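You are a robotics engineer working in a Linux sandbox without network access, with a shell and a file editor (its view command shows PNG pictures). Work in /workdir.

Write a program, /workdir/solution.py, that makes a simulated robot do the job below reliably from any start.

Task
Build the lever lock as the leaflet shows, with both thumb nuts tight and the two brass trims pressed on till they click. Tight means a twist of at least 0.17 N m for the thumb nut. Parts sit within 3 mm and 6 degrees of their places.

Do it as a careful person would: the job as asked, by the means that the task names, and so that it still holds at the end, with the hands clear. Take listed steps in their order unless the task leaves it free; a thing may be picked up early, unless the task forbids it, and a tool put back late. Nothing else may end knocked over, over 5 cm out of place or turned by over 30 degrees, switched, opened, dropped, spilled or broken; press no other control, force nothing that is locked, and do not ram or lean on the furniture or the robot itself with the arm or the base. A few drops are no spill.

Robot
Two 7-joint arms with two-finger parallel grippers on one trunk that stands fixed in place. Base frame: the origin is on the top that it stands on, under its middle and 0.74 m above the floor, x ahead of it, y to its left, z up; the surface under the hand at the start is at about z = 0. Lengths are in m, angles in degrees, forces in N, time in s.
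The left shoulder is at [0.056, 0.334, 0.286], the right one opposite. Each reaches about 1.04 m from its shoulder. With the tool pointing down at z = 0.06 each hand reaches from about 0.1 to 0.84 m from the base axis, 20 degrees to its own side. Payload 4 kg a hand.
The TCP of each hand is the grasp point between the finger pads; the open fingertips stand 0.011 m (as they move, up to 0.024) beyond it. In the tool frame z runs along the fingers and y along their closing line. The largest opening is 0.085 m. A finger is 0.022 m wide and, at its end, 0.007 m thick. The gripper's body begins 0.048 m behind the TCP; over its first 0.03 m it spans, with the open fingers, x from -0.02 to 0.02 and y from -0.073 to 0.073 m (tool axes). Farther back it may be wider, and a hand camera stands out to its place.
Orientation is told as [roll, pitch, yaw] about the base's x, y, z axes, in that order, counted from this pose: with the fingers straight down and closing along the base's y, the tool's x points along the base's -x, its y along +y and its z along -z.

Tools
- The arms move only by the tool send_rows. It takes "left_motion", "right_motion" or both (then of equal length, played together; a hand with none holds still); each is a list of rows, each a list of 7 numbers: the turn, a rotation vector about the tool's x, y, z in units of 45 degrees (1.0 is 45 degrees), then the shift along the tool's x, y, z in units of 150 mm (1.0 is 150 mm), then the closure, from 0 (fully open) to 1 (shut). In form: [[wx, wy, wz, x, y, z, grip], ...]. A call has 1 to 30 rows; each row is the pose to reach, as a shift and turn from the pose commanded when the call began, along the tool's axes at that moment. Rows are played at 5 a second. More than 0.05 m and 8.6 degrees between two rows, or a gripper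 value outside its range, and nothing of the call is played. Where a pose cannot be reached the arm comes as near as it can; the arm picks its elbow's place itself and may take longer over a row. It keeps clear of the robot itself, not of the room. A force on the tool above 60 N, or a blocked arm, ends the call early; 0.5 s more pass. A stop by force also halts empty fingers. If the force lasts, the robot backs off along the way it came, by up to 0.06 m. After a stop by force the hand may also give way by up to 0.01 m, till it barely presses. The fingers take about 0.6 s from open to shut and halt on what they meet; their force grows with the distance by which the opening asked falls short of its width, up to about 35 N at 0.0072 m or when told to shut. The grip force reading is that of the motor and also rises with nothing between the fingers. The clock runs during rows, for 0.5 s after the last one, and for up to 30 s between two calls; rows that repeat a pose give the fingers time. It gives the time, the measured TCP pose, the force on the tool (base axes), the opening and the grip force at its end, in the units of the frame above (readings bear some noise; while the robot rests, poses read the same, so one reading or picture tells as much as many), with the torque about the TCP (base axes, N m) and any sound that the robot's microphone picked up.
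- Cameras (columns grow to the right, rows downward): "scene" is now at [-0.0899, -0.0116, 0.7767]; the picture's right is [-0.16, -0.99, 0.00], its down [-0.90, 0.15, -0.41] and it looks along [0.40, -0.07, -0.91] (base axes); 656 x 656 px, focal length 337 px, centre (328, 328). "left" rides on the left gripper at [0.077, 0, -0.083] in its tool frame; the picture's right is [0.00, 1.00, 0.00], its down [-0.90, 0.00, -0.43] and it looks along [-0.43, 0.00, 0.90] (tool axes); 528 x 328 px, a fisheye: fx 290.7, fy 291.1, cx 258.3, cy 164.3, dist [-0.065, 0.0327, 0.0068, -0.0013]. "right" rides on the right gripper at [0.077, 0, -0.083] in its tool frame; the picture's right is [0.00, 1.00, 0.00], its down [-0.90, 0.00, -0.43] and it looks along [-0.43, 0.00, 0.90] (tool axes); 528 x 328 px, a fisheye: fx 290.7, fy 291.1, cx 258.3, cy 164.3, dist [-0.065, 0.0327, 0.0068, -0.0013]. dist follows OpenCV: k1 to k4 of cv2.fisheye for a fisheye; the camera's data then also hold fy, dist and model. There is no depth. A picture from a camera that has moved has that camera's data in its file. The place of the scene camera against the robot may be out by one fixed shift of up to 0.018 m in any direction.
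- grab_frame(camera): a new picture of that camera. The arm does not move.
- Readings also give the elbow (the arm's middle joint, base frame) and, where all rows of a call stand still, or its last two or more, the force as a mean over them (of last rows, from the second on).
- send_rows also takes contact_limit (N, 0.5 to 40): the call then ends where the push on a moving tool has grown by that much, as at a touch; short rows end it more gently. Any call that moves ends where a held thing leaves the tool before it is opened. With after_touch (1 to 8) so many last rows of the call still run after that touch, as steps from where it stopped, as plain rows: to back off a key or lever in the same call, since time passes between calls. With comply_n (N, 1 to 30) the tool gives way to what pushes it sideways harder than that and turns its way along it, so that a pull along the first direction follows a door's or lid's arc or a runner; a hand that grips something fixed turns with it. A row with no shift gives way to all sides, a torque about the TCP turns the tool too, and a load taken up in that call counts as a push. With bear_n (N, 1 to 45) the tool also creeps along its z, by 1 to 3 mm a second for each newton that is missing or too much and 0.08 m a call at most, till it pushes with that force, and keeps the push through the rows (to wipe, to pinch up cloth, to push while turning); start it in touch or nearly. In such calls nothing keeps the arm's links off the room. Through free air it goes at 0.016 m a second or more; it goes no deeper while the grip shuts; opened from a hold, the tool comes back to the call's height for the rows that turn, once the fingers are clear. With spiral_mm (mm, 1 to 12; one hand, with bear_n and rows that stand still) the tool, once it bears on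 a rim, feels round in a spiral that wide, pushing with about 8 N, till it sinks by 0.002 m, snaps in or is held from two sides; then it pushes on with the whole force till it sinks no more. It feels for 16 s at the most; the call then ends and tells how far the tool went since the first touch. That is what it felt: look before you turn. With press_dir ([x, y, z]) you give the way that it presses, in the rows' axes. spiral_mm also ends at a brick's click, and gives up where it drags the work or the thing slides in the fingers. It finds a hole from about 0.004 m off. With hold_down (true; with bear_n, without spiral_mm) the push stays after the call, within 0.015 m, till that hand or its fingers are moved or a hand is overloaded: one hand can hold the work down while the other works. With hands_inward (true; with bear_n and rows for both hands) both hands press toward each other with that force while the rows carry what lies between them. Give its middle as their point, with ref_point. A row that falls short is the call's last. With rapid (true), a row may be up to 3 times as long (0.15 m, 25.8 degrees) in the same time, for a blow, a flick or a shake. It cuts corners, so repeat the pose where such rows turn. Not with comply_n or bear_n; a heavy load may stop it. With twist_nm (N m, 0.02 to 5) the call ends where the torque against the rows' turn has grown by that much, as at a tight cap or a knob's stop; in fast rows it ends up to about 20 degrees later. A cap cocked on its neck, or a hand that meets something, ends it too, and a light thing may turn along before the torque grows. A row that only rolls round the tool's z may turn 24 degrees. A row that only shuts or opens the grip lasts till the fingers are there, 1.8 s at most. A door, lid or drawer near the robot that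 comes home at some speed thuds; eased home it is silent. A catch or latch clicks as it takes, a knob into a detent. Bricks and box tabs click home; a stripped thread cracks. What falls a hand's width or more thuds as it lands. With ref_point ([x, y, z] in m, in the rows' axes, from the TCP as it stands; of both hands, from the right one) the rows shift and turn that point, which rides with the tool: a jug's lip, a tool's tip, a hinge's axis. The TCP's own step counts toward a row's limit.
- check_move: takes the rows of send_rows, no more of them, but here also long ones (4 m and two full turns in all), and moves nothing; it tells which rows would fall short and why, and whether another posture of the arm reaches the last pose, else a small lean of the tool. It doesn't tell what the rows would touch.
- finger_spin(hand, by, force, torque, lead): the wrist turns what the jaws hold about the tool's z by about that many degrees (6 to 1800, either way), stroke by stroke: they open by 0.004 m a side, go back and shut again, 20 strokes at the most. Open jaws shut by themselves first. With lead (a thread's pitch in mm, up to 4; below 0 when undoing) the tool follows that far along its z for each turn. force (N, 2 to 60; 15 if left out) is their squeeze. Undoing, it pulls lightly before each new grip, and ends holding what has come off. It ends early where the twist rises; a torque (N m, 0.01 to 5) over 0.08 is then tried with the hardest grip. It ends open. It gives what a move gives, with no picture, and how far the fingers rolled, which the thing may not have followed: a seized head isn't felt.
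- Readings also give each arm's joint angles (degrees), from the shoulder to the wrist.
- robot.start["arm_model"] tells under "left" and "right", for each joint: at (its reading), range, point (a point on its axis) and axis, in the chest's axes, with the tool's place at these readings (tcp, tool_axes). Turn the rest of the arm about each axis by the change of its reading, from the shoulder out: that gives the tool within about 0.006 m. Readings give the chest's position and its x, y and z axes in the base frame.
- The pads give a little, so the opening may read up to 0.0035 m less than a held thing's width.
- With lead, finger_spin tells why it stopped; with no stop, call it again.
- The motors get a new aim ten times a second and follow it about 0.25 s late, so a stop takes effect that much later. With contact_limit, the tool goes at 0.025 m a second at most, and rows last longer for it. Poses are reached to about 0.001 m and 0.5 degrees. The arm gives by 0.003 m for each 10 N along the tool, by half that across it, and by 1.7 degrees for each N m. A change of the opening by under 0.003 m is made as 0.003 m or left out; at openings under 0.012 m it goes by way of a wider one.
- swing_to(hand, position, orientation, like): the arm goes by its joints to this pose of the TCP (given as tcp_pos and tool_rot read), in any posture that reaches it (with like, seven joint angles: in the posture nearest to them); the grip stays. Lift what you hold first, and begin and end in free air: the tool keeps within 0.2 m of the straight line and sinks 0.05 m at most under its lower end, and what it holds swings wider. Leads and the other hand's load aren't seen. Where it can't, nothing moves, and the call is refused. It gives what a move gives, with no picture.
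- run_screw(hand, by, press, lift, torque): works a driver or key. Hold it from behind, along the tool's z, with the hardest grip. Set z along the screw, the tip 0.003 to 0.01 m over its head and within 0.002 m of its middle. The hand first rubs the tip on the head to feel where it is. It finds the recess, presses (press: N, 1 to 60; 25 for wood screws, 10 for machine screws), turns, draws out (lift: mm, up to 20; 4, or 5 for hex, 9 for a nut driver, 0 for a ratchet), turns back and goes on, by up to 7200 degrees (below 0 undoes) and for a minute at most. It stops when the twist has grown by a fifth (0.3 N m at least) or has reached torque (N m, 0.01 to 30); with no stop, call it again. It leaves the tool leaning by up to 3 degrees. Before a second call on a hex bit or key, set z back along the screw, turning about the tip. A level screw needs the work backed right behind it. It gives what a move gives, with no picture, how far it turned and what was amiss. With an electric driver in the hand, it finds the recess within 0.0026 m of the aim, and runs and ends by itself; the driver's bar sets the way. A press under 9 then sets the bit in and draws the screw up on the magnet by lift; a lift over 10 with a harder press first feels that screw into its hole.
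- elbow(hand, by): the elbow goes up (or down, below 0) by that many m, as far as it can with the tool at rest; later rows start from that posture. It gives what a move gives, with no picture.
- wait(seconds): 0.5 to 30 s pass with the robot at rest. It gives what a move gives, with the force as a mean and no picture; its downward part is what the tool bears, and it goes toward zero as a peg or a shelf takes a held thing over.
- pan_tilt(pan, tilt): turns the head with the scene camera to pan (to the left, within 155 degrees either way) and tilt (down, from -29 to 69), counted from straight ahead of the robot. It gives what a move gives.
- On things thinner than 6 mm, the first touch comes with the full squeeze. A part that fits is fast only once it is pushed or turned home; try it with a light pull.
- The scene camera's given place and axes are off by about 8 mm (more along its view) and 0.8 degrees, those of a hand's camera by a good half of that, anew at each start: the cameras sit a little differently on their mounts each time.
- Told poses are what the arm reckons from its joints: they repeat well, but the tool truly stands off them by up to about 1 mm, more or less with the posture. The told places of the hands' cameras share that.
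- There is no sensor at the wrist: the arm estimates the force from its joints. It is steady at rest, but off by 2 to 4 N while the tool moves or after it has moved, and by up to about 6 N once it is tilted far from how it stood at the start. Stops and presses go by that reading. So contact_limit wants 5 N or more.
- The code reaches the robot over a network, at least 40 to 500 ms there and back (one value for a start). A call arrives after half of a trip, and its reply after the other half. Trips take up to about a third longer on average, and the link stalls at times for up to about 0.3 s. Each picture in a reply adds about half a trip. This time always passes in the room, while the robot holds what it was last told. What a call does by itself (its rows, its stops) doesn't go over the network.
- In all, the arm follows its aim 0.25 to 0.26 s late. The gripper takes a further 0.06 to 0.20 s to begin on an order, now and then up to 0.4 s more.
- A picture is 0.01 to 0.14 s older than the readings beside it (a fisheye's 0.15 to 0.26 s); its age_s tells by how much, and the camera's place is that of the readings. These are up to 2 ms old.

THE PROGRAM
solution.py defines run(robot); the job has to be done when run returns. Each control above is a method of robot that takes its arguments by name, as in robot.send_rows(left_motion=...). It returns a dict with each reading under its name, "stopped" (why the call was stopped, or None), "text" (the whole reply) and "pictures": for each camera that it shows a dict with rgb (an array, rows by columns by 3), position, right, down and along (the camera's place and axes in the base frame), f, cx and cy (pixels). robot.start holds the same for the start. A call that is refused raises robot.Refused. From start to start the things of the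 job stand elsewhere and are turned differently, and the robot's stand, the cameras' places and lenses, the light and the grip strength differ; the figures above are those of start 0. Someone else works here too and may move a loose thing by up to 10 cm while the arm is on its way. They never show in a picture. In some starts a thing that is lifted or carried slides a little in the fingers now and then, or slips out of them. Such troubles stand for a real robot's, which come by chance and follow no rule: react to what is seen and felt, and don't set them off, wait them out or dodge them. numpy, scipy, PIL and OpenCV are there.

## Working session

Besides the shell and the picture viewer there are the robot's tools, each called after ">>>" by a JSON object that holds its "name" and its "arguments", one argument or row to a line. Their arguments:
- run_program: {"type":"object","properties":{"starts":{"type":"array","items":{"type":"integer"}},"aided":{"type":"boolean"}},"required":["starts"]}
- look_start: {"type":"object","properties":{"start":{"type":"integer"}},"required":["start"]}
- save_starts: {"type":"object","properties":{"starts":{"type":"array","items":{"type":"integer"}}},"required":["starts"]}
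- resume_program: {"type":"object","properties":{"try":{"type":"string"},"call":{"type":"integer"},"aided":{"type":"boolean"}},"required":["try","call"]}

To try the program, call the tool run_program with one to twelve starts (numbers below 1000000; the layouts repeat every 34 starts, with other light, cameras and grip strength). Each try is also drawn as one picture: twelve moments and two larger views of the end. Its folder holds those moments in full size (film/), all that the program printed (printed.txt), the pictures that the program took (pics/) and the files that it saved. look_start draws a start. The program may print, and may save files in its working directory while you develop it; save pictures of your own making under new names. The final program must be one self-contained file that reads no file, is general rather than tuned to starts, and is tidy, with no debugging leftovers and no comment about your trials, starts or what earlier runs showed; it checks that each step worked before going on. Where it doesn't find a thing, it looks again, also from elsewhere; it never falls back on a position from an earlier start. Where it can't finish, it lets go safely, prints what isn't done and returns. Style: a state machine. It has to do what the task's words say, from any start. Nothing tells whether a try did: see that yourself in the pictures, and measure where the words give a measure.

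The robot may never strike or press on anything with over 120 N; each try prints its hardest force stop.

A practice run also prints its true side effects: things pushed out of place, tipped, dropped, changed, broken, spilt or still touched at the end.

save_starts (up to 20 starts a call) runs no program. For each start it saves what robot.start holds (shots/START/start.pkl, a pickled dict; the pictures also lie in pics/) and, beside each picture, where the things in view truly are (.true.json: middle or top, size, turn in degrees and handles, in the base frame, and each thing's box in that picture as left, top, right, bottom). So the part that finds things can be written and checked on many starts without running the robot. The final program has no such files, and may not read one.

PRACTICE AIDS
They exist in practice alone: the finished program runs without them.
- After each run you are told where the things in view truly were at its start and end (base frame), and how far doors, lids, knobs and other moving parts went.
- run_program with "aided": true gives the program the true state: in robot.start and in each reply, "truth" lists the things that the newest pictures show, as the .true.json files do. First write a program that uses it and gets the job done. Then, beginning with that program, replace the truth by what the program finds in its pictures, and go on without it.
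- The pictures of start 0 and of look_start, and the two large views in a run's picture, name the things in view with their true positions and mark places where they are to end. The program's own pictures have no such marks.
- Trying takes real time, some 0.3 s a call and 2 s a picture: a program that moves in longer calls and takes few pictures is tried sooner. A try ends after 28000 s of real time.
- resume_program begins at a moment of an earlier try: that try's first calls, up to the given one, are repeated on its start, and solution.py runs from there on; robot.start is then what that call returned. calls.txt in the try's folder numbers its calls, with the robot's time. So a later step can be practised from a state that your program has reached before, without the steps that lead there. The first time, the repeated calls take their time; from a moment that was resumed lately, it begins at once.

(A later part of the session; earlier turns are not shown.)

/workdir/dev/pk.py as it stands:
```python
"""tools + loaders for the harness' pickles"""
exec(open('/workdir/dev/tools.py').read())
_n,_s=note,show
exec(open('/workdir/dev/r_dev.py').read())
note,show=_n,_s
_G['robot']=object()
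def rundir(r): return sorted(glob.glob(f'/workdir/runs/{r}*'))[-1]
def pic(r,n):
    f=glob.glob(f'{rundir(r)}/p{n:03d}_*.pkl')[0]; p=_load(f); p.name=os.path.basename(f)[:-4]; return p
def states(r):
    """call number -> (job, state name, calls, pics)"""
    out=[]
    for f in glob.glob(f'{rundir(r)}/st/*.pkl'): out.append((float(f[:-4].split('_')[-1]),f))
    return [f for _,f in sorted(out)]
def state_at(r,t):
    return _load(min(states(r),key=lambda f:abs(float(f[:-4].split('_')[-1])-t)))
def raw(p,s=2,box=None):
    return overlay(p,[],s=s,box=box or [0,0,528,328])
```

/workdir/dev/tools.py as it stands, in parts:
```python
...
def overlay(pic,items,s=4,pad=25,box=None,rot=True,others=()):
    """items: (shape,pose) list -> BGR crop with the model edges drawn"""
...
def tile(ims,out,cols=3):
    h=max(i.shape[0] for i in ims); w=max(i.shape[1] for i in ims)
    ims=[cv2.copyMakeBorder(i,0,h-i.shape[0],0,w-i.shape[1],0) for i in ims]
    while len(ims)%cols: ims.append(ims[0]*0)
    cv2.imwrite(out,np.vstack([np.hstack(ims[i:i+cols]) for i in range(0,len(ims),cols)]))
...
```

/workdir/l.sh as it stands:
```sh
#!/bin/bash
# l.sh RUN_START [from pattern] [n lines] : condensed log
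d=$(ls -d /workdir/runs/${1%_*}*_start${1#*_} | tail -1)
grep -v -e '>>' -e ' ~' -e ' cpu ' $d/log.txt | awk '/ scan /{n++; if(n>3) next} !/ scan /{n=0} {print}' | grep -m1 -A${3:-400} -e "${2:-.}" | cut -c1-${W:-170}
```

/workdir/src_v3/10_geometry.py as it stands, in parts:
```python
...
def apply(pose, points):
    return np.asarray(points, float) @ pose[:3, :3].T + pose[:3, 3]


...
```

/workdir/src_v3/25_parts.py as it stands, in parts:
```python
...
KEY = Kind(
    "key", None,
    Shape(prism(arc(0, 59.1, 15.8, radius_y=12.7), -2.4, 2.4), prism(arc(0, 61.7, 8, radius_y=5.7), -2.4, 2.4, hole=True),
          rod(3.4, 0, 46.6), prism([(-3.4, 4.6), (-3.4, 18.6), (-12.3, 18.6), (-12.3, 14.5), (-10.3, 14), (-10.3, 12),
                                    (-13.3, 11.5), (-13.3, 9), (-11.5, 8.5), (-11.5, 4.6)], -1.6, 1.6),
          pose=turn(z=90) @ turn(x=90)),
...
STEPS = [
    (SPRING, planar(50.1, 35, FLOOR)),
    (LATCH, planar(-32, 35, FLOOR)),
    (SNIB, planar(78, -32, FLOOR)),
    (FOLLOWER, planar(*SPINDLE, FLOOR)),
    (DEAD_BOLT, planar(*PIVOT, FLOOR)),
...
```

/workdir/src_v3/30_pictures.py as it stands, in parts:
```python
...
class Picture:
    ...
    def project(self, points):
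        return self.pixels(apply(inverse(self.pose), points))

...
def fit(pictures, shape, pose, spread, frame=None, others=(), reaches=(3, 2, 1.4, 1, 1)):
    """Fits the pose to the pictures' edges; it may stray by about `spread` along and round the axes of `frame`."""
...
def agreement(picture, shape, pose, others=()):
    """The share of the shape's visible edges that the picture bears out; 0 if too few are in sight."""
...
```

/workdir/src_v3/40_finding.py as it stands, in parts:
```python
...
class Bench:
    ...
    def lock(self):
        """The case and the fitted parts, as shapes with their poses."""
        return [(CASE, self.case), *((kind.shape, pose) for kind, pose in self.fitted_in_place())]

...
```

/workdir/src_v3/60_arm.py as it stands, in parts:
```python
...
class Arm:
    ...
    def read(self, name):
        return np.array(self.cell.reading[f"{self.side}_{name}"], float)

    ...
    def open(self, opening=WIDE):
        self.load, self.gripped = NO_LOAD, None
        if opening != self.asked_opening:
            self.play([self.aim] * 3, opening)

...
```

```bash
cd /workdir && W=150 ./l.sh 027_174 "INJECT key" 60 | grep -e examined -e plan -e TROUBLE -e sits -e closed -e "close look" -e '!!' | head -32; ls runs/027_start174 | grep '^p' | tail -26 | tr '\n' ' '; for d in runs/02[67]_*; do awk '/ plan /{n=($4=="key"&&$5!="barrel")} n&&/ (sits|close look|examined) /{printf "%s %s, ",$3,($3=="close"?$5:$4)}' $d/log.txt; echo; done | grep .
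```

```text
776 1713s TROUBLE carry it slipped out of the left hand
784 1725s examined 0.55 [389.42 -40.58 94.31] [0.18 -0.20 0.00] 0.14 [35.91 0.41]
784 1725s plan key left 0.22 True 0.14 0.00 0.12 0.10 4.80 0.00
788 1741s close look 0.81 [-0.08 0.41 -0.00] [-0.00 0.00 0.81] 2
792 1749s closed 0.00 4.80
793 1751s TROUBLE grasp the fingers did not close on it
801 1763s examined 0.53 [389.43 -40.30 94.31] [0.09 -0.14 0.00] 0.14 [35.91 0.60]
801 1763s plan key right 0.26 True 0.14 0.00 0.14 0.12 4.80 0.00
806 1786s close look 0.82 [-0.43 0.35 -0.00] [0.00 -0.00 -0.53] 2
810 1795s closed 0.00 4.80
811 1796s TROUBLE grasp the fingers did not close on it
819 1813s examined 0.67 [371.22 53.18 54.21] [-17.77 93.14 -40.10] 102.90 [95.25 103.82]
819 1813s plan key left 22.63 True 54.78 60.00 7.13 11.69 31.60 0.00
824 1841s close look 0.44 [-0.04 0.07 -0.04] [0.67 0.48 0.19] 2
828 1851s closed 0.00 31.60
829 1853s TROUBLE grasp the fingers did not close on it
839 1871s examined 0.62 [412.33 -46.33 58.78] [41.01 -99.09 4.57] 83.01 [23.99 83.11]
839 1871s plan key left 15.56 True 55.01 28.00 4.62 4.04 31.60 0.00
845 1899s close look 0.35 [-0.08 0.53 0.67] [0.50 -0.00 0.06] 2
849 1907s closed 32.00 31.60 [6.50 -0.90 -2.10]
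852 1911s !! swing_to None ['heard: pop']
873 1948s sits 1.11 [0.26 -1.08 -0.04] [0.00 -0.54 3.29]
873 1948s plan knob left 0.07 True 0.00 0.00 0.06 0.01 36 0.00
877 1961s close look 0.75 [-1.58 -0.22 0.00] [0.00 -0.00 -18.21] 0
881 1971s closed 35.50 36 [3.30 2.10 -0.80]
912 2016s sits 1.63 [0.30 0.36 -0.51] [0.00 -0.00 0.33]
p085_align.pkl p086_inspect.pkl p087_approach.pkl p088_examine.pkl p089_examine.pkl p090_approach.pkl p091_examine.pkl p092_examine.pkl p093_approach.pkl p094_examine.pkl p095_examine.pkl p096_approach.pkl p097_examine.pkl p098_examine.pkl p099_approach.pkl p100_align.pkl p101_inspect.pkl p102_approach.pkl p103_gauge.pkl p104_gauge.pkl p105_gauge.pkl p106_gauge.pkl p107_align.pkl p108_inspect.pkl pics printed.txt close 0.79, 
close 0.65, 
close 0.67, 
close 0.74, close 0.00, close 0.41, close 0.42, close 0.38, close 0.34, close 0.41, close 0.38, close 0.43, close 0.31, 
close 0.72, 
close 0.76, 
close 0.69, 
close 0.67, 
close 0.78, 
close 0.59, examined 0.55, close 0.81, examined 0.53, close 0.82, examined 0.67, close 0.44, examined 0.62, close 0.35, sits 1.11, 
close 0.66, sits 1.43, 
close 0.76, sits 1.38, 
close 0.71, examined 0.92, close 1.10, sits 1.05, 
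close 0.81, sits 1.34, 
```

```bash
cd /workdir && cat > /tmp/a.py <<'E'
exec(open('/workdir/dev/pk.py').read())
R='027_start174'
job=state_at(R,1713)[0]; C=job.bench.case; ims=[]
for n in (88,89,91,92,94,95,97,98,101):
    p=pic(R,n); c=p.project(apply(C,[-15,-30,70])); ims.append(overlay(p,[],s=2,box=[int(c[0]-110),int(c[1]-85),int(c[0]+110),int(c[1]+85)]))
    print(n,'true',agreement(p,KEY.shape,fit([p],KEY.shape,C@STEPS[18][1],[1.5,1.5,.5,.5,.5,3],others=job.bench.lock()),job.bench.lock()))
tile(ims,'v/m.png',3)
E
OMP_NUM_THREADS=1 python /tmp/a.py 2>&1 | tail -30
```

```text
88 true 0.5057830045387509
89 true 0.42985598226748817
91 true 0.4417770958014674
92 true 0.5114269541379931
94 true 0.46629850824885977
95 true 0.3043527046935412
97 true 0.4631766466746725
98 true 0.2845398442194964
101 true 0.29687385472293093
```

View /workdir/v/m.png

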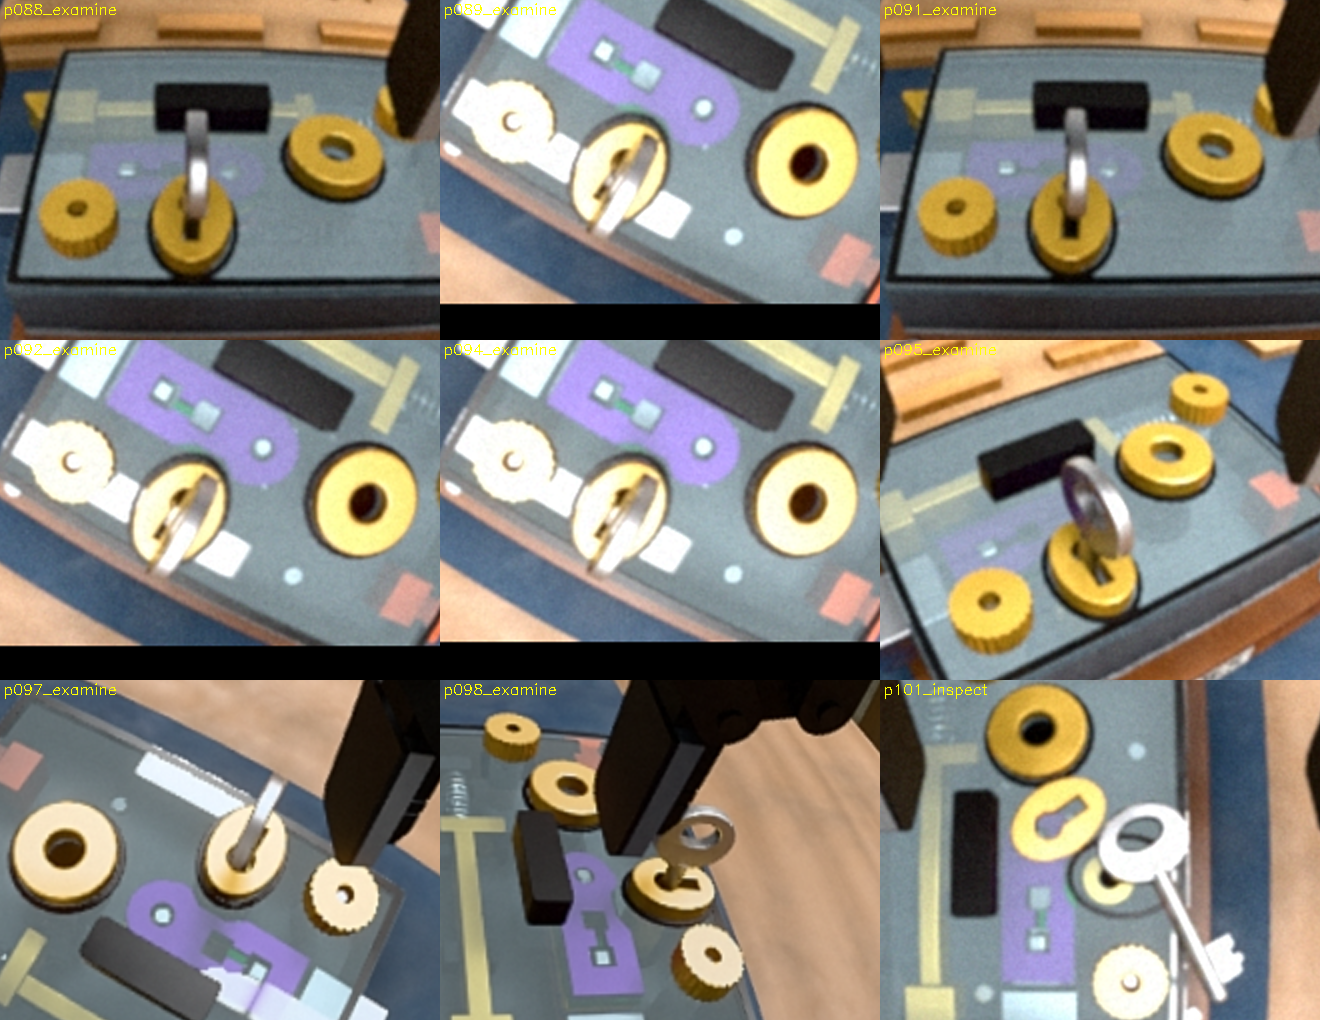

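```bash
cd /workdir && wc -l src/*.py
```

```text
   298 src/10_geometry.py
   103 src/20_shapes.py
   188 src/25_parts.py
   316 src/30_pictures.py
   448 src/40_finding.py
   291 src/50_limb.py
   225 src/60_arm.py
    63 src/65_views.py
   290 src/70_planning.py
   483 src/80_job.py
  2705 total
```

```bash
cd /workdir && cat src/80_job.py
```

```text
# ----------------------------------------------------------------------------------------------
# The job: a state machine in which each state is a method that gives the next one
# ----------------------------------------------------------------------------------------------

class Job:
    # How far round the place where a part was lost each search goes, and from what height.
    SEARCHES = (130, 190), (200, 160), (np.inf, 240), (90, 130), (np.inf, 170), (np.inf, 200)

    def __init__(self, robot):
        self.cell = Cell(robot)
        self.lookout = Lookout(self.cell)
        self.bench = self.planner = self.plan = self.part = self.lost = self.goal = None
        self.entry, self.placed, self.pressed = 0.0, False, False
        self.tries, self.poked, self.flaws = collections.Counter(), [], []

    def run(self, state):
        while state:
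            try:
                state = state()
            except Trouble as trouble:
                print(f"{self.kind.name}: {trouble}")
                state = self.note_slip if isinstance(trouble, Slipped) else self.recover
            except Stuck as reason:
                print(f"{self.kind.name}: {reason}")
                state = self.pass_over if self.placed else self.give_up

    @property
    def arm(self):
        return self.plan.arm

    @property
    def step(self):
        return STEPS[min(len(self.bench.fitted), len(STEPS) - 1) if self.bench else 0]

    @property
    def kind(self):
        return self.step[0]

    def seat(self, case):
        """The pose in which the next part is let go."""
        return case @ shift(z=self.kind.drop) @ self.step[1]

    def count(self, what, limit):
        self.tries[what] += 1
        if self.tries[what] > limit:
            raise Stuck(f"too many tries to {what}")
        return self.tries[what]

    # Looking round

    def find_case(self):
        turn_of_head = (None, 0, 40, -40)[self.count("find the case", 4) - 1]
        reply = self.cell.reading
        if turn_of_head is not None:
            self.cell.call("pan_tilt", pan=turn_of_head, tilt=60)
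            reply = self.cell.call("grab_frame", camera="scene")
        limbs = [arm.limb for arm in self.cell.arms]
        for _, guess in case_guesses(Picture(reply["pictures"]["scene"], "scene"))[:3]:
            self.cell.room = Room(level(guess), limbs)
            picture, _ = self.lookout.look(apply(level(guess), grid((-90, 0, 90), (-80, 0, 80), 30)), 160, sight=300)
            case, worth = see_case(picture, level(guess), 30)
            note("case", case[:3, 3], yaw_of(case), worth)
            if worth > 0.45:
                self.cell.room = Room(level(case), limbs)
                self.bench = Bench(level(case), self.cell.room)
                self.planner = Planner(self.bench)
                self.bench.observe(picture)
                return self.survey
        return self.find_case

    def scan(self, spots, height, kinds):
        """Looks at the spots until all parts of these kinds have been seen for sure."""
        while len(spots) > 2 and set(kinds) & set(self.bench.missing()):
            try:
                picture, shown = self.lookout.look(spots, height, sight=1.9 * height)
            except NoWay:
                return
            self.bench.observe(picture)
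            note("scan", len(spots), shown.sum(), [kind.name for kind in self.bench.missing()])
            if not shown.any():
                return
            spots = spots[~shown]

    def survey(self):
        self.scan(self.bench.spots(), 240, self.bench.wanted)
        return self.choose

    def seek(self):
        """Looks for the next part round the place where it was lost and all over the bench, in turn."""
        attempt = self.count("find it", len(self.SEARCHES))
        spots, (radius, height) = self.bench.spots(), self.SEARCHES[attempt - 1]
        if attempt > 1:
            self.bench.strayed = self.kind
        if self.lost is not None:
            self.scan(spots[length((spots - self.lost)[:, :2]) < radius], height, [self.kind])
        elif radius == np.inf:
            self.scan(spots, height, [self.kind])
        return self.seek if len(self.bench.of_kind(self.kind)) < self.bench.wanted.count(self.kind) else self.choose

    def lose(self, point):
        self.lost, self.tries["find it"] = point, 0

    def doubt(self, pose):
        """Notes that the part may lie anyhow near this pose."""
        self.bench.replace(self.part, Part(self.kind, pose, Bench.DOUBTFUL + 0.01, strayed=True))
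        self.bench.strayed = self.kind
        self.lose(apply(pose, self.kind.middle))
        return self.choose

    def miss(self, pictures):
        """Forgets the part, which is not where it was thought to be, and looks for it elsewhere in these pictures."""
        self.bench.refute(self.part)
        for picture in pictures:
            self.bench.observe(picture)
        return self.seek

    def examine(self):
        """Looks from two sides at a part that has strayed, to learn how it lies."""
        self.count("make out how it lies", 16)
        part, (kind, place), pictures = self.part, self.step, []
        spots = np.r_[part.points[::len(part.points) // 24 + 1], part.middle + grid((-25, 0, 25), (-25, 0, 25), 5)]
        with contextlib.suppress(NoWay):
            for _ in range(2):
                eyes = [picture.eye for picture in pictures]
                pictures.append(self.lookout.look(spots, 130, eyes, 290, self.bench.things(part))[0])
        if not pictures:
            return self.miss(pictures)
        if kind is not NUT and self.astray(part)[0] < 30 and self.settle(self.bench.sits(pictures, kind, place)):
            return self.accept
        found = self.bench.identify(pictures, part)
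        note("examined", found.worth, found.middle, found.middle - part.middle, kind.tilt(found.pose), self.astray(found))
        for picture in pictures: show(picture, [(kind.shape, found.pose)])
        if found.worth < 0.45:
            return self.miss(pictures)
        found.worth, found.views = max(found.worth, Bench.SURE + 0.01), pictures
        self.bench.replace(part, found)
        self.part, self.lost = found, found.middle
        if kind is not NUT and np.all(self.astray(found) < (2.2, 4.5)) and self.settle(place):
            return self.accept
        self.placed &= np.all(self.astray(found) < (6, 15))
        self.bench.observe(pictures[-1], found)
        return self.choose

    def astray(self, part):
        """By what distance and angle the part is off its place in the lock."""
        place, middle = self.bench.case @ self.step[1], shift(*part.kind.middle)
        return min((apart(part.pose @ twin @ middle, place @ middle) for twin in part.kind.twins), key=lambda off: off[1])

    # Taking a part

    def choose(self):
        if len(self.bench.fitted) == len(STEPS):
            return self.finish
        parts = self.bench.of_kind(self.kind)
        parts = [part for part in parts if part.strayed][:1] or parts
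        if not parts:
            return self.seek
        self.part = parts[0]
        if self.part.strayed and not self.part.views:
            return self.examine
        willing = [arm for arm in self.cell.arms if self.tries[arm.side] <= self.tries[self.cell.other(arm).side] + 1]
        goal = self.seat(self.bench.case)
        plan = self.planner.plan(willing, parts, goal) or (len(willing) < 2 and self.planner.plan(self.cell.arms, parts, goal))
        if not plan:
            self.count("find a way to take it", 3)
            return self.doubt(self.part.pose)
        self.plan, self.part = plan, plan.part
        note("plan", self.kind.name, self.arm.side, plan.cost, plan.final, 180 - tilt_of(plan.take.tool), 180 - tilt_of(plan.put.tool), plan.take.cost, plan.put.cost, plan.width, self.kind.tilt(plan.put.pose))
        return self.approach

    def hover(self, tool, distance, least):
        """The pose this far back from the given one, raised till the fingers can open, and how far they can: `least` or more."""
        pose = backed(tool, distance)
        headroom = Relief(pose[:3, 3], self.bench.things()).headroom(apply(pose, hand_points(WIDE, 50, 15)), 6)
        pose = shift(z=max(0, 6 - headroom)) @ pose
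        clear = (opening for opening in (WIDE, 65, 45) if self.cell.room.clearance(apply(pose, hand_points(opening))) > 5)
        return pose, max(least, next(clear, least))

    def approach(self):
        """Goes over the part and looks whether it still lies as it did."""
        self.count("get at it", 16)
        arm, part, take = self.arm, self.part, self.plan.take
        hover, opening = self.hover(take.tool, 45, take.opening)
        if opening < arm.asked_opening:
            arm.open(opening)
        self.cell.travel(arm, [raised(hover), hover, take.tool])
        arm.move(hover, opening, step=25, rest=1)
        picture, known = arm.look(), len(part.views) > 1 or part.strayed
        if self.bench.share_shown(picture, part) < 0.35:
            note("hidden", self.bench.share_shown(picture, part))
            return self.grasp if part.views else self.doubt(part.pose)
        now = self.bench.confirm(picture, part) if known else self.bench.measure(picture, part)
        note("close look", now.worth, (inverse(part.pose) @ now.pose)[:3, 3], rotation_vector(inverse(part.pose) @ now.pose), len(part.views))
        if part.strayed: show(picture, [(part.kind.shape, now.pose)])
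        if now.worth < 0.27:
            self.lose(part.middle)
            return self.miss([picture])
        if known:
            self.plan = self.plan._replace(take=take._replace(tool=now.pose @ inverse(part.pose) @ take.tool))
            part.pose = now.pose
            return self.grasp
        if now.worth < 0.46:
            return self.doubt(now.pose)
        part.pose, part.worth, part.eye, part.views = now.pose, max(now.worth, Bench.SURE + 0.01), now.eye, now.views
        self.bench.observe(picture, part)
        again = self.planner.stand(self.plan, part.pose)
        if again and again.cost < take.cost + 1 and np.all(apart(again.tool, take.tool) < (15, 25)):
            self.plan = self.plan._replace(take=again)
            return self.grasp
        state = self.choose()
        if state == self.approach and self.part is part and self.arm is arm:
            if np.all(apart(self.plan.take.tool, take.tool) < (15, 25)):
                return self.grasp
        return state

    def grasp(self):
        arm, take, width = self.arm, self.plan.take, self.plan.width
        arm.move(self.hover(take.tool, 30, take.opening)[0], take.opening, step=15, rest=2)
        fingers = apply(take.tool, hand_points(take.opening))
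        depth = -Relief(take.tool[:3, 3], self.bench.things()).headroom(fingers, 12)
        arm.move(backed(take.tool, min(max(depth, 0) + 8, length((arm.aim - take.tool)[:3, 3]))), step=6)
        arm.feel(take.tool, step=2)
        off = (inverse(arm.tool) @ take.tool)[:3, 3]
        note("down", off, take.opening, arm.opening)
        blocked = arm.tool[2, 3] - take.tool[2, 3] > 2.5
        if blocked or not arm.close_on(width):
            note("closed", arm.opening, width)
            arm.open(take.opening)
            self.planner.failed.append(take.tool)
            self.doubt(self.part.pose)
            raise Trouble("the fingers met something beside it" if blocked else "the fingers did not close on it")
        note("closed", arm.opening, width, arm.read("ft_force"))
        self.plan = self.plan._replace(held=shift(off[0], 0, off[2]) @ self.plan.held)
        arm.load, arm.gripped, self.placed = load_of(self.kind, self.plan.held), arm.opening, False
        closed = arm.aim
        if self.kind is NUT and self.plan.final and self.astray(self.part)[0] < 9:
            if arm.move(shift(z=10) @ closed, step=2, contact_limit=12):
                arm.move(closed)
                self.goal = level(closed @ self.plan.held, self.seat(self.bench.case)[2, 3])
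                return self.screw
        arm.move(shift(z=20) @ closed, step=5)
        return self.gauge if self.kind is KNOB and self.plan.final else self.carry

    def gauge(self):
        """Measures how the knob's square spindle is turned, against several backgrounds until they agree."""
        arm, held, base = self.arm, self.plan.held, self.arm.aim
        fingers = apply(base, np.r_[apply(held, KNOB.shape.points), hand_points(self.plan.width)])
        lift = max(0, 10 - Relief(base[:3, 3], self.bench.things(self.part)).headroom(fingers, 45))
        votes = np.array([(0, 0.3)])
        for z, yaw in (0, 0), (lift + 15, 0), (lift + 15, 30), (lift + 15, -30), (lift + 40, -60), (lift + 40, 0), (lift + 40, 60):
            tool = about(base, yaw) @ shift(z=z) @ base
            if yaw and not self.cell.passes(arm, tool):
                continue
            arm.move(tool, step=15)
            picture = arm.look()
            votes = np.r_[votes, [see_spindle(picture, fit([picture], KNOB_HEAD, arm.tool @ held, [1, 1, 1, 0.5, 0.5, 0]))]]
            offsets = wrap(votes[:, 0] - votes[:, :1], 90)
            support = votes[:, 1] * np.exp(-(offsets / 3.5) ** 2)
            best = support.sum(1).argmax()
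            if support[best].sum() > 3.3:
                break
        held = held @ turn(z=votes[best, 0] + np.average(offsets[best], weights=support[best]))
        note("gauge", votes, yaw_of(inverse(self.plan.held) @ held))
        self.plan = self.plan._replace(held=held)
        put = self.planner.stand(self.plan, self.seat(self.bench.case), seat=True)
        if not put:
            return self.set_down
        self.plan = self.plan._replace(put=put)
        return self.carry

    # Putting it in its place

    def carry(self):
        arm, put = self.arm, self.plan.put
        points = np.r_[apply(put.pose, self.kind.shape.points), apply(put.tool, hand_points(self.plan.width))]
        self.entry = max(4, -Relief(put.pose[:3, 3], self.bench.things(self.part)).headroom(points, 3))
        self.goal = put.pose
        above = shift(z=self.entry + 6) @ put.pose @ inverse(self.plan.held)
        turns = strokes(put.pose, put.tool) if self.plan.final and self.kind is NUT else []
        self.cell.bring(arm, [above, put.tool, *turns], apply(inverse(put.tool), points), self.bench.things(self.part))
        arm.move(above, step=6)
        self.tries["insert"] = 0
        return self.align if self.plan.final else self.insert

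    def align(self):
        """Measures the case and the held part in one picture, so that the camera's own errors cancel."""
        arm, plan = self.arm, self.plan
        picture = arm.look()
        held, worth = see_held(picture, self.kind, plan.held, 0.05 if self.tries["insert"] else 0.25)
        case, borne_out = see_case(picture, self.bench.case, 0, [(self.kind.shape, arm.tool @ held)], self.bench.assembly())
        grip = shift(z=tip_depth(arm.opening) - 5); change = inverse(grip) @ held @ inverse(plan.held) @ grip
        note("align", borne_out, (inverse(self.bench.case) @ case)[:3, 3], "held", worth, change[:3, 3], rotation_vector(change))
        show(picture, [(self.bench.assembly(), case), (self.kind.shape, arm.tool @ held)])
        if borne_out < 0.25 or np.any(apart(case, self.bench.case) > (4, 2)):
            case = self.bench.case
        self.plan = plan._replace(held=held)
        if np.any(apart(inverse(held), inverse(plan.held)) > (2.5, 4)):
            self.count("follow its slides", 8)
            put = self.planner.stand(self.plan, self.seat(self.bench.case), seat=True)
            note("slid", put and put.cost)
            if not put:
                return self.set_down
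            self.plan = self.plan._replace(put=put)
            arm.load = load_of(self.kind, held)
            if np.any(apart(put.tool, plan.put.tool) > (15, 20)):
                return self.carry
        twin = inverse(self.seat(self.bench.case)) @ self.plan.put.pose
        self.goal = level(self.seat(case), self.seat(case)[2, 3]) @ twin
        return self.insert

    def insert(self):
        """Lowers the part by feel. Where it does not go in, it is measured anew, and then tried a little to each side."""
        arm, failures = self.arm, self.tries["insert"]
        aside = ((0, 0), (0, 0), (1.2, 0), (-1.2, 0), (0, 1), (0, -1), (2.4, 0), (-2.4, 0), (3.6, 0), (-3.6, 0))
        self.goal = shift(*apply(turn(z=yaw_of(arm.aim @ DOWN)), [*aside[failures], 0])) @ self.goal
        target = self.goal @ inverse(self.plan.held)
        above = shift(z=self.entry + 2) @ target
        arm.move(above, step=4)
        self.cell.sounds.clear()
        arm.feel(shift(z=-2) @ target)
        note("insert", (inverse(self.bench.case) @ arm.tool - inverse(self.bench.case) @ target)[:3, 3], arm.read("ft_force"))
        if arm.tool[2, 3] - target[2, 3] > self.kind.slack and self.plan.final:
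            self.tries["insert"] += 1
            arm.move(shift(z=4) @ above, step=4)
            if self.tries["insert"] == len(aside):
                raise Trouble("it does not go into its place")
            return self.align
        return self.screw if self.plan.final and self.kind is NUT else self.release

    def screw(self):
        """Runs the nut down in strokes round its stud, until the fingers slip on it under a firm twist."""
        arm, seated = self.arm, self.goal @ inverse(self.plan.held)
        height, half = arm.tool[2, 3] - seated[2, 3], STROKE / 2

        def sweep(start, end, z):
            return [about(self.goal, yaw) @ shift(z=z) @ seated for yaw in np.linspace(start, end, 13)]

        arm.play(sweep(0, -half, height - 1.5))
        arm.load, arm.gripped = NO_LOAD, None
        idle, firm = [0.0], 0
        while firm < 3 and height > -3:
            back, onward = sweep(-half, half, max(height, 0)), sweep(half, -half, max(height, 0) - 0.3)
            arm.play([arm.aim, *back, back[-1], *onward], [self.plan.put.opening] * 14 + [0] * 14)
            if not arm.holds(self.plan.width):
                break
            height -= STROKE / 360 * PITCH
            firm += arm.twist - np.median(idle) > TIGHT and height < 3
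            idle += [arm.twist] * bool(height > 3)
            note("~stroke", height, arm.twist, yaw_of(arm.tool @ inverse(arm.aim)), arm.read("wrist_torque")[2], arm.read("ft_force"), arm.opening)
        if firm < 3:
            arm.open(self.plan.put.opening)
            self.doubt(shift(z=max(height, 0)) @ self.goal)
            raise Trouble("it did not run down tight")
        note("tight", height)
        return self.release

    def release(self):
        arm, part, put = self.arm, self.part, self.plan.put
        arm.play([arm.tool if self.kind.drop else arm.aim])
        arm.open(put.opening)
        self.placed, self.pressed = self.plan.final, "snap" in self.cell.sounds
        part.pose, part.eye, part.views = put.pose, put.pose[:3, 3] + 300 * UP, []
        hover, opening = self.hover(arm.aim, 45, put.opening)
        arm.move(backed(arm.aim, 15), step=4)
        arm.move(hover, step=12)
        if self.plan.final:
            part.pose = shift(z=-self.kind.drop) @ put.pose
            arm.open(opening)
            return self.inspect
        self.count("take it anew", 8)
        return self.doubt(put.pose) if part.strayed else self.choose

    def inspect(self):
        """Looks whether the part sits in its place. A nut that came tight and a trim that clicked do."""
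        kind, place = self.step
        if self.settle(place if kind is NUT or self.pressed and kind in TRIMS else self.bench.sits([self.arm.look()], kind, place)):
            return self.accept
        self.count("get it to sit right", 4)
        return self.doubt(self.part.pose)

    def settle(self, place):
        """Notes where in the case the part sits; tells whether it does."""
        self.goal = place
        return place is not None

    def accept(self):
        self.part.pose = self.bench.case @ self.goal
        return self.press if self.kind in TRIMS and not self.pressed else self.note_done

    def press(self):
        """Pushes the trim with the fingertips, harder and harder, until it clicks."""
        pokes = self.planner.pokes([self.arm, self.cell.other(self.arm)], Part(self.kind, shift(z=-0.5) @ self.bench.case @ self.goal))
        arm, tool = next((poke for poke in pokes if all(apart(poke[1], old)[1] > 55 for old in self.poked)), pokes[0])
        above = shift(z=12) @ tool
        self.cell.travel(arm, [raised(above), tool])
        arm.move(above, POKE, step=15, rest=1)
        arm.feel(shift(z=-4) @ tool)
        self.cell.sounds.clear()
        self.poked.append(tool)
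        touch = arm.aim
        while "snap" not in self.cell.sounds and arm.read("ft_force")[2] < 54 and touch[2, 3] - arm.aim[2, 3] < 32:
            note("~push", touch[2, 3] - arm.aim[2, 3], arm.read("ft_force"), (arm.tool - tool)[:3, 3], arm.opening)
            if arm.move(shift(z=-3 if arm.read("ft_force")[2] < 42 else -1.2) @ arm.aim, step=1, rest=1):
                break
        note("press", self.cell.sounds, arm.read("ft_force"), (arm.tool - tool)[:3, 3], 180 - tilt_of(tool))
        arm.move(above, step=5)
        arm.rise()
        if "snap" not in self.cell.sounds:
            if len(self.poked) < 4:
                return self.press
            self.flaws.append(f"the {self.kind.name} did not click")
        return self.note_done

    def note_done(self):
        self.bench.fitted.append((self.kind, self.goal))
        self.bench.replace(self.part)
        self.bench.strayed, self.lost, self.placed, self.pressed = None, None, False, False
        self.bench.add([])
        for notes in self.tries, self.poked, self.planner.failed:
            notes.clear()
        return self.choose

    # Troubles, and the end

    def note_slip(self):
        pose = self.arm.tool @ self.plan.held
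        fall = Relief(pose[:3, 3], self.bench.things(self.part)).headroom(apply(pose, self.kind.shape.points))
        self.doubt(shift(z=-max(fall, 0)) @ pose)
        self.count("hold it", 8)
        self.back_off()
        return self.choose

    def back_off(self):
        self.arm.move(backed(self.arm.tool, 20), step=5)
        self.arm.rise()

    def recover(self):
        self.count("get over troubles", 10)
        if self.plan is None:
            return self.choose if self.bench else self.find_case
        self.tries[self.arm.side] += 1
        if self.arm.gripped:
            return self.set_down
        self.back_off()
        if self.tries["get over troubles"] > 1:
            self.cell.stand_back(self.bench.case[:3, 3] + 200 * UP)
        return self.choose

    def set_down(self):
        plan = self.planner.way_down(self.plan)
        if not plan:
            raise Stuck("there is no place to set it down")
        self.plan, self.part.strayed = plan, True
        return self.carry

    def pass_over(self):
        """Goes on with the next step when a part that was let go at its place cannot be seen there or set right."""
        self.flaws.append(f"the {self.kind.name} may not sit right")
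        self.goal = self.step[1]
        return self.note_done

    def give_up(self):
        for arm in self.cell.arms:
            with contextlib.suppress(Trouble):
                if arm.gripped:
                    arm.feel(shift(z=-arm.aim[2, 3]) @ arm.aim, step=3)
                    arm.open(arm.opening + 6)
            with contextlib.suppress(Trouble):
                arm.rise()
        left = STEPS[len(self.bench.fitted):] if self.bench else STEPS
        print("Not done:", ", ".join(kind.name for kind, _ in left))

    def finish(self):
        for arm in self.cell.arms:
            arm.rise()
        print("Not done: " + ", ".join(self.flaws) if self.flaws else "The lock is built.")


def run(robot):
    job = Job(robot)
    job.run(job.find_case)
```

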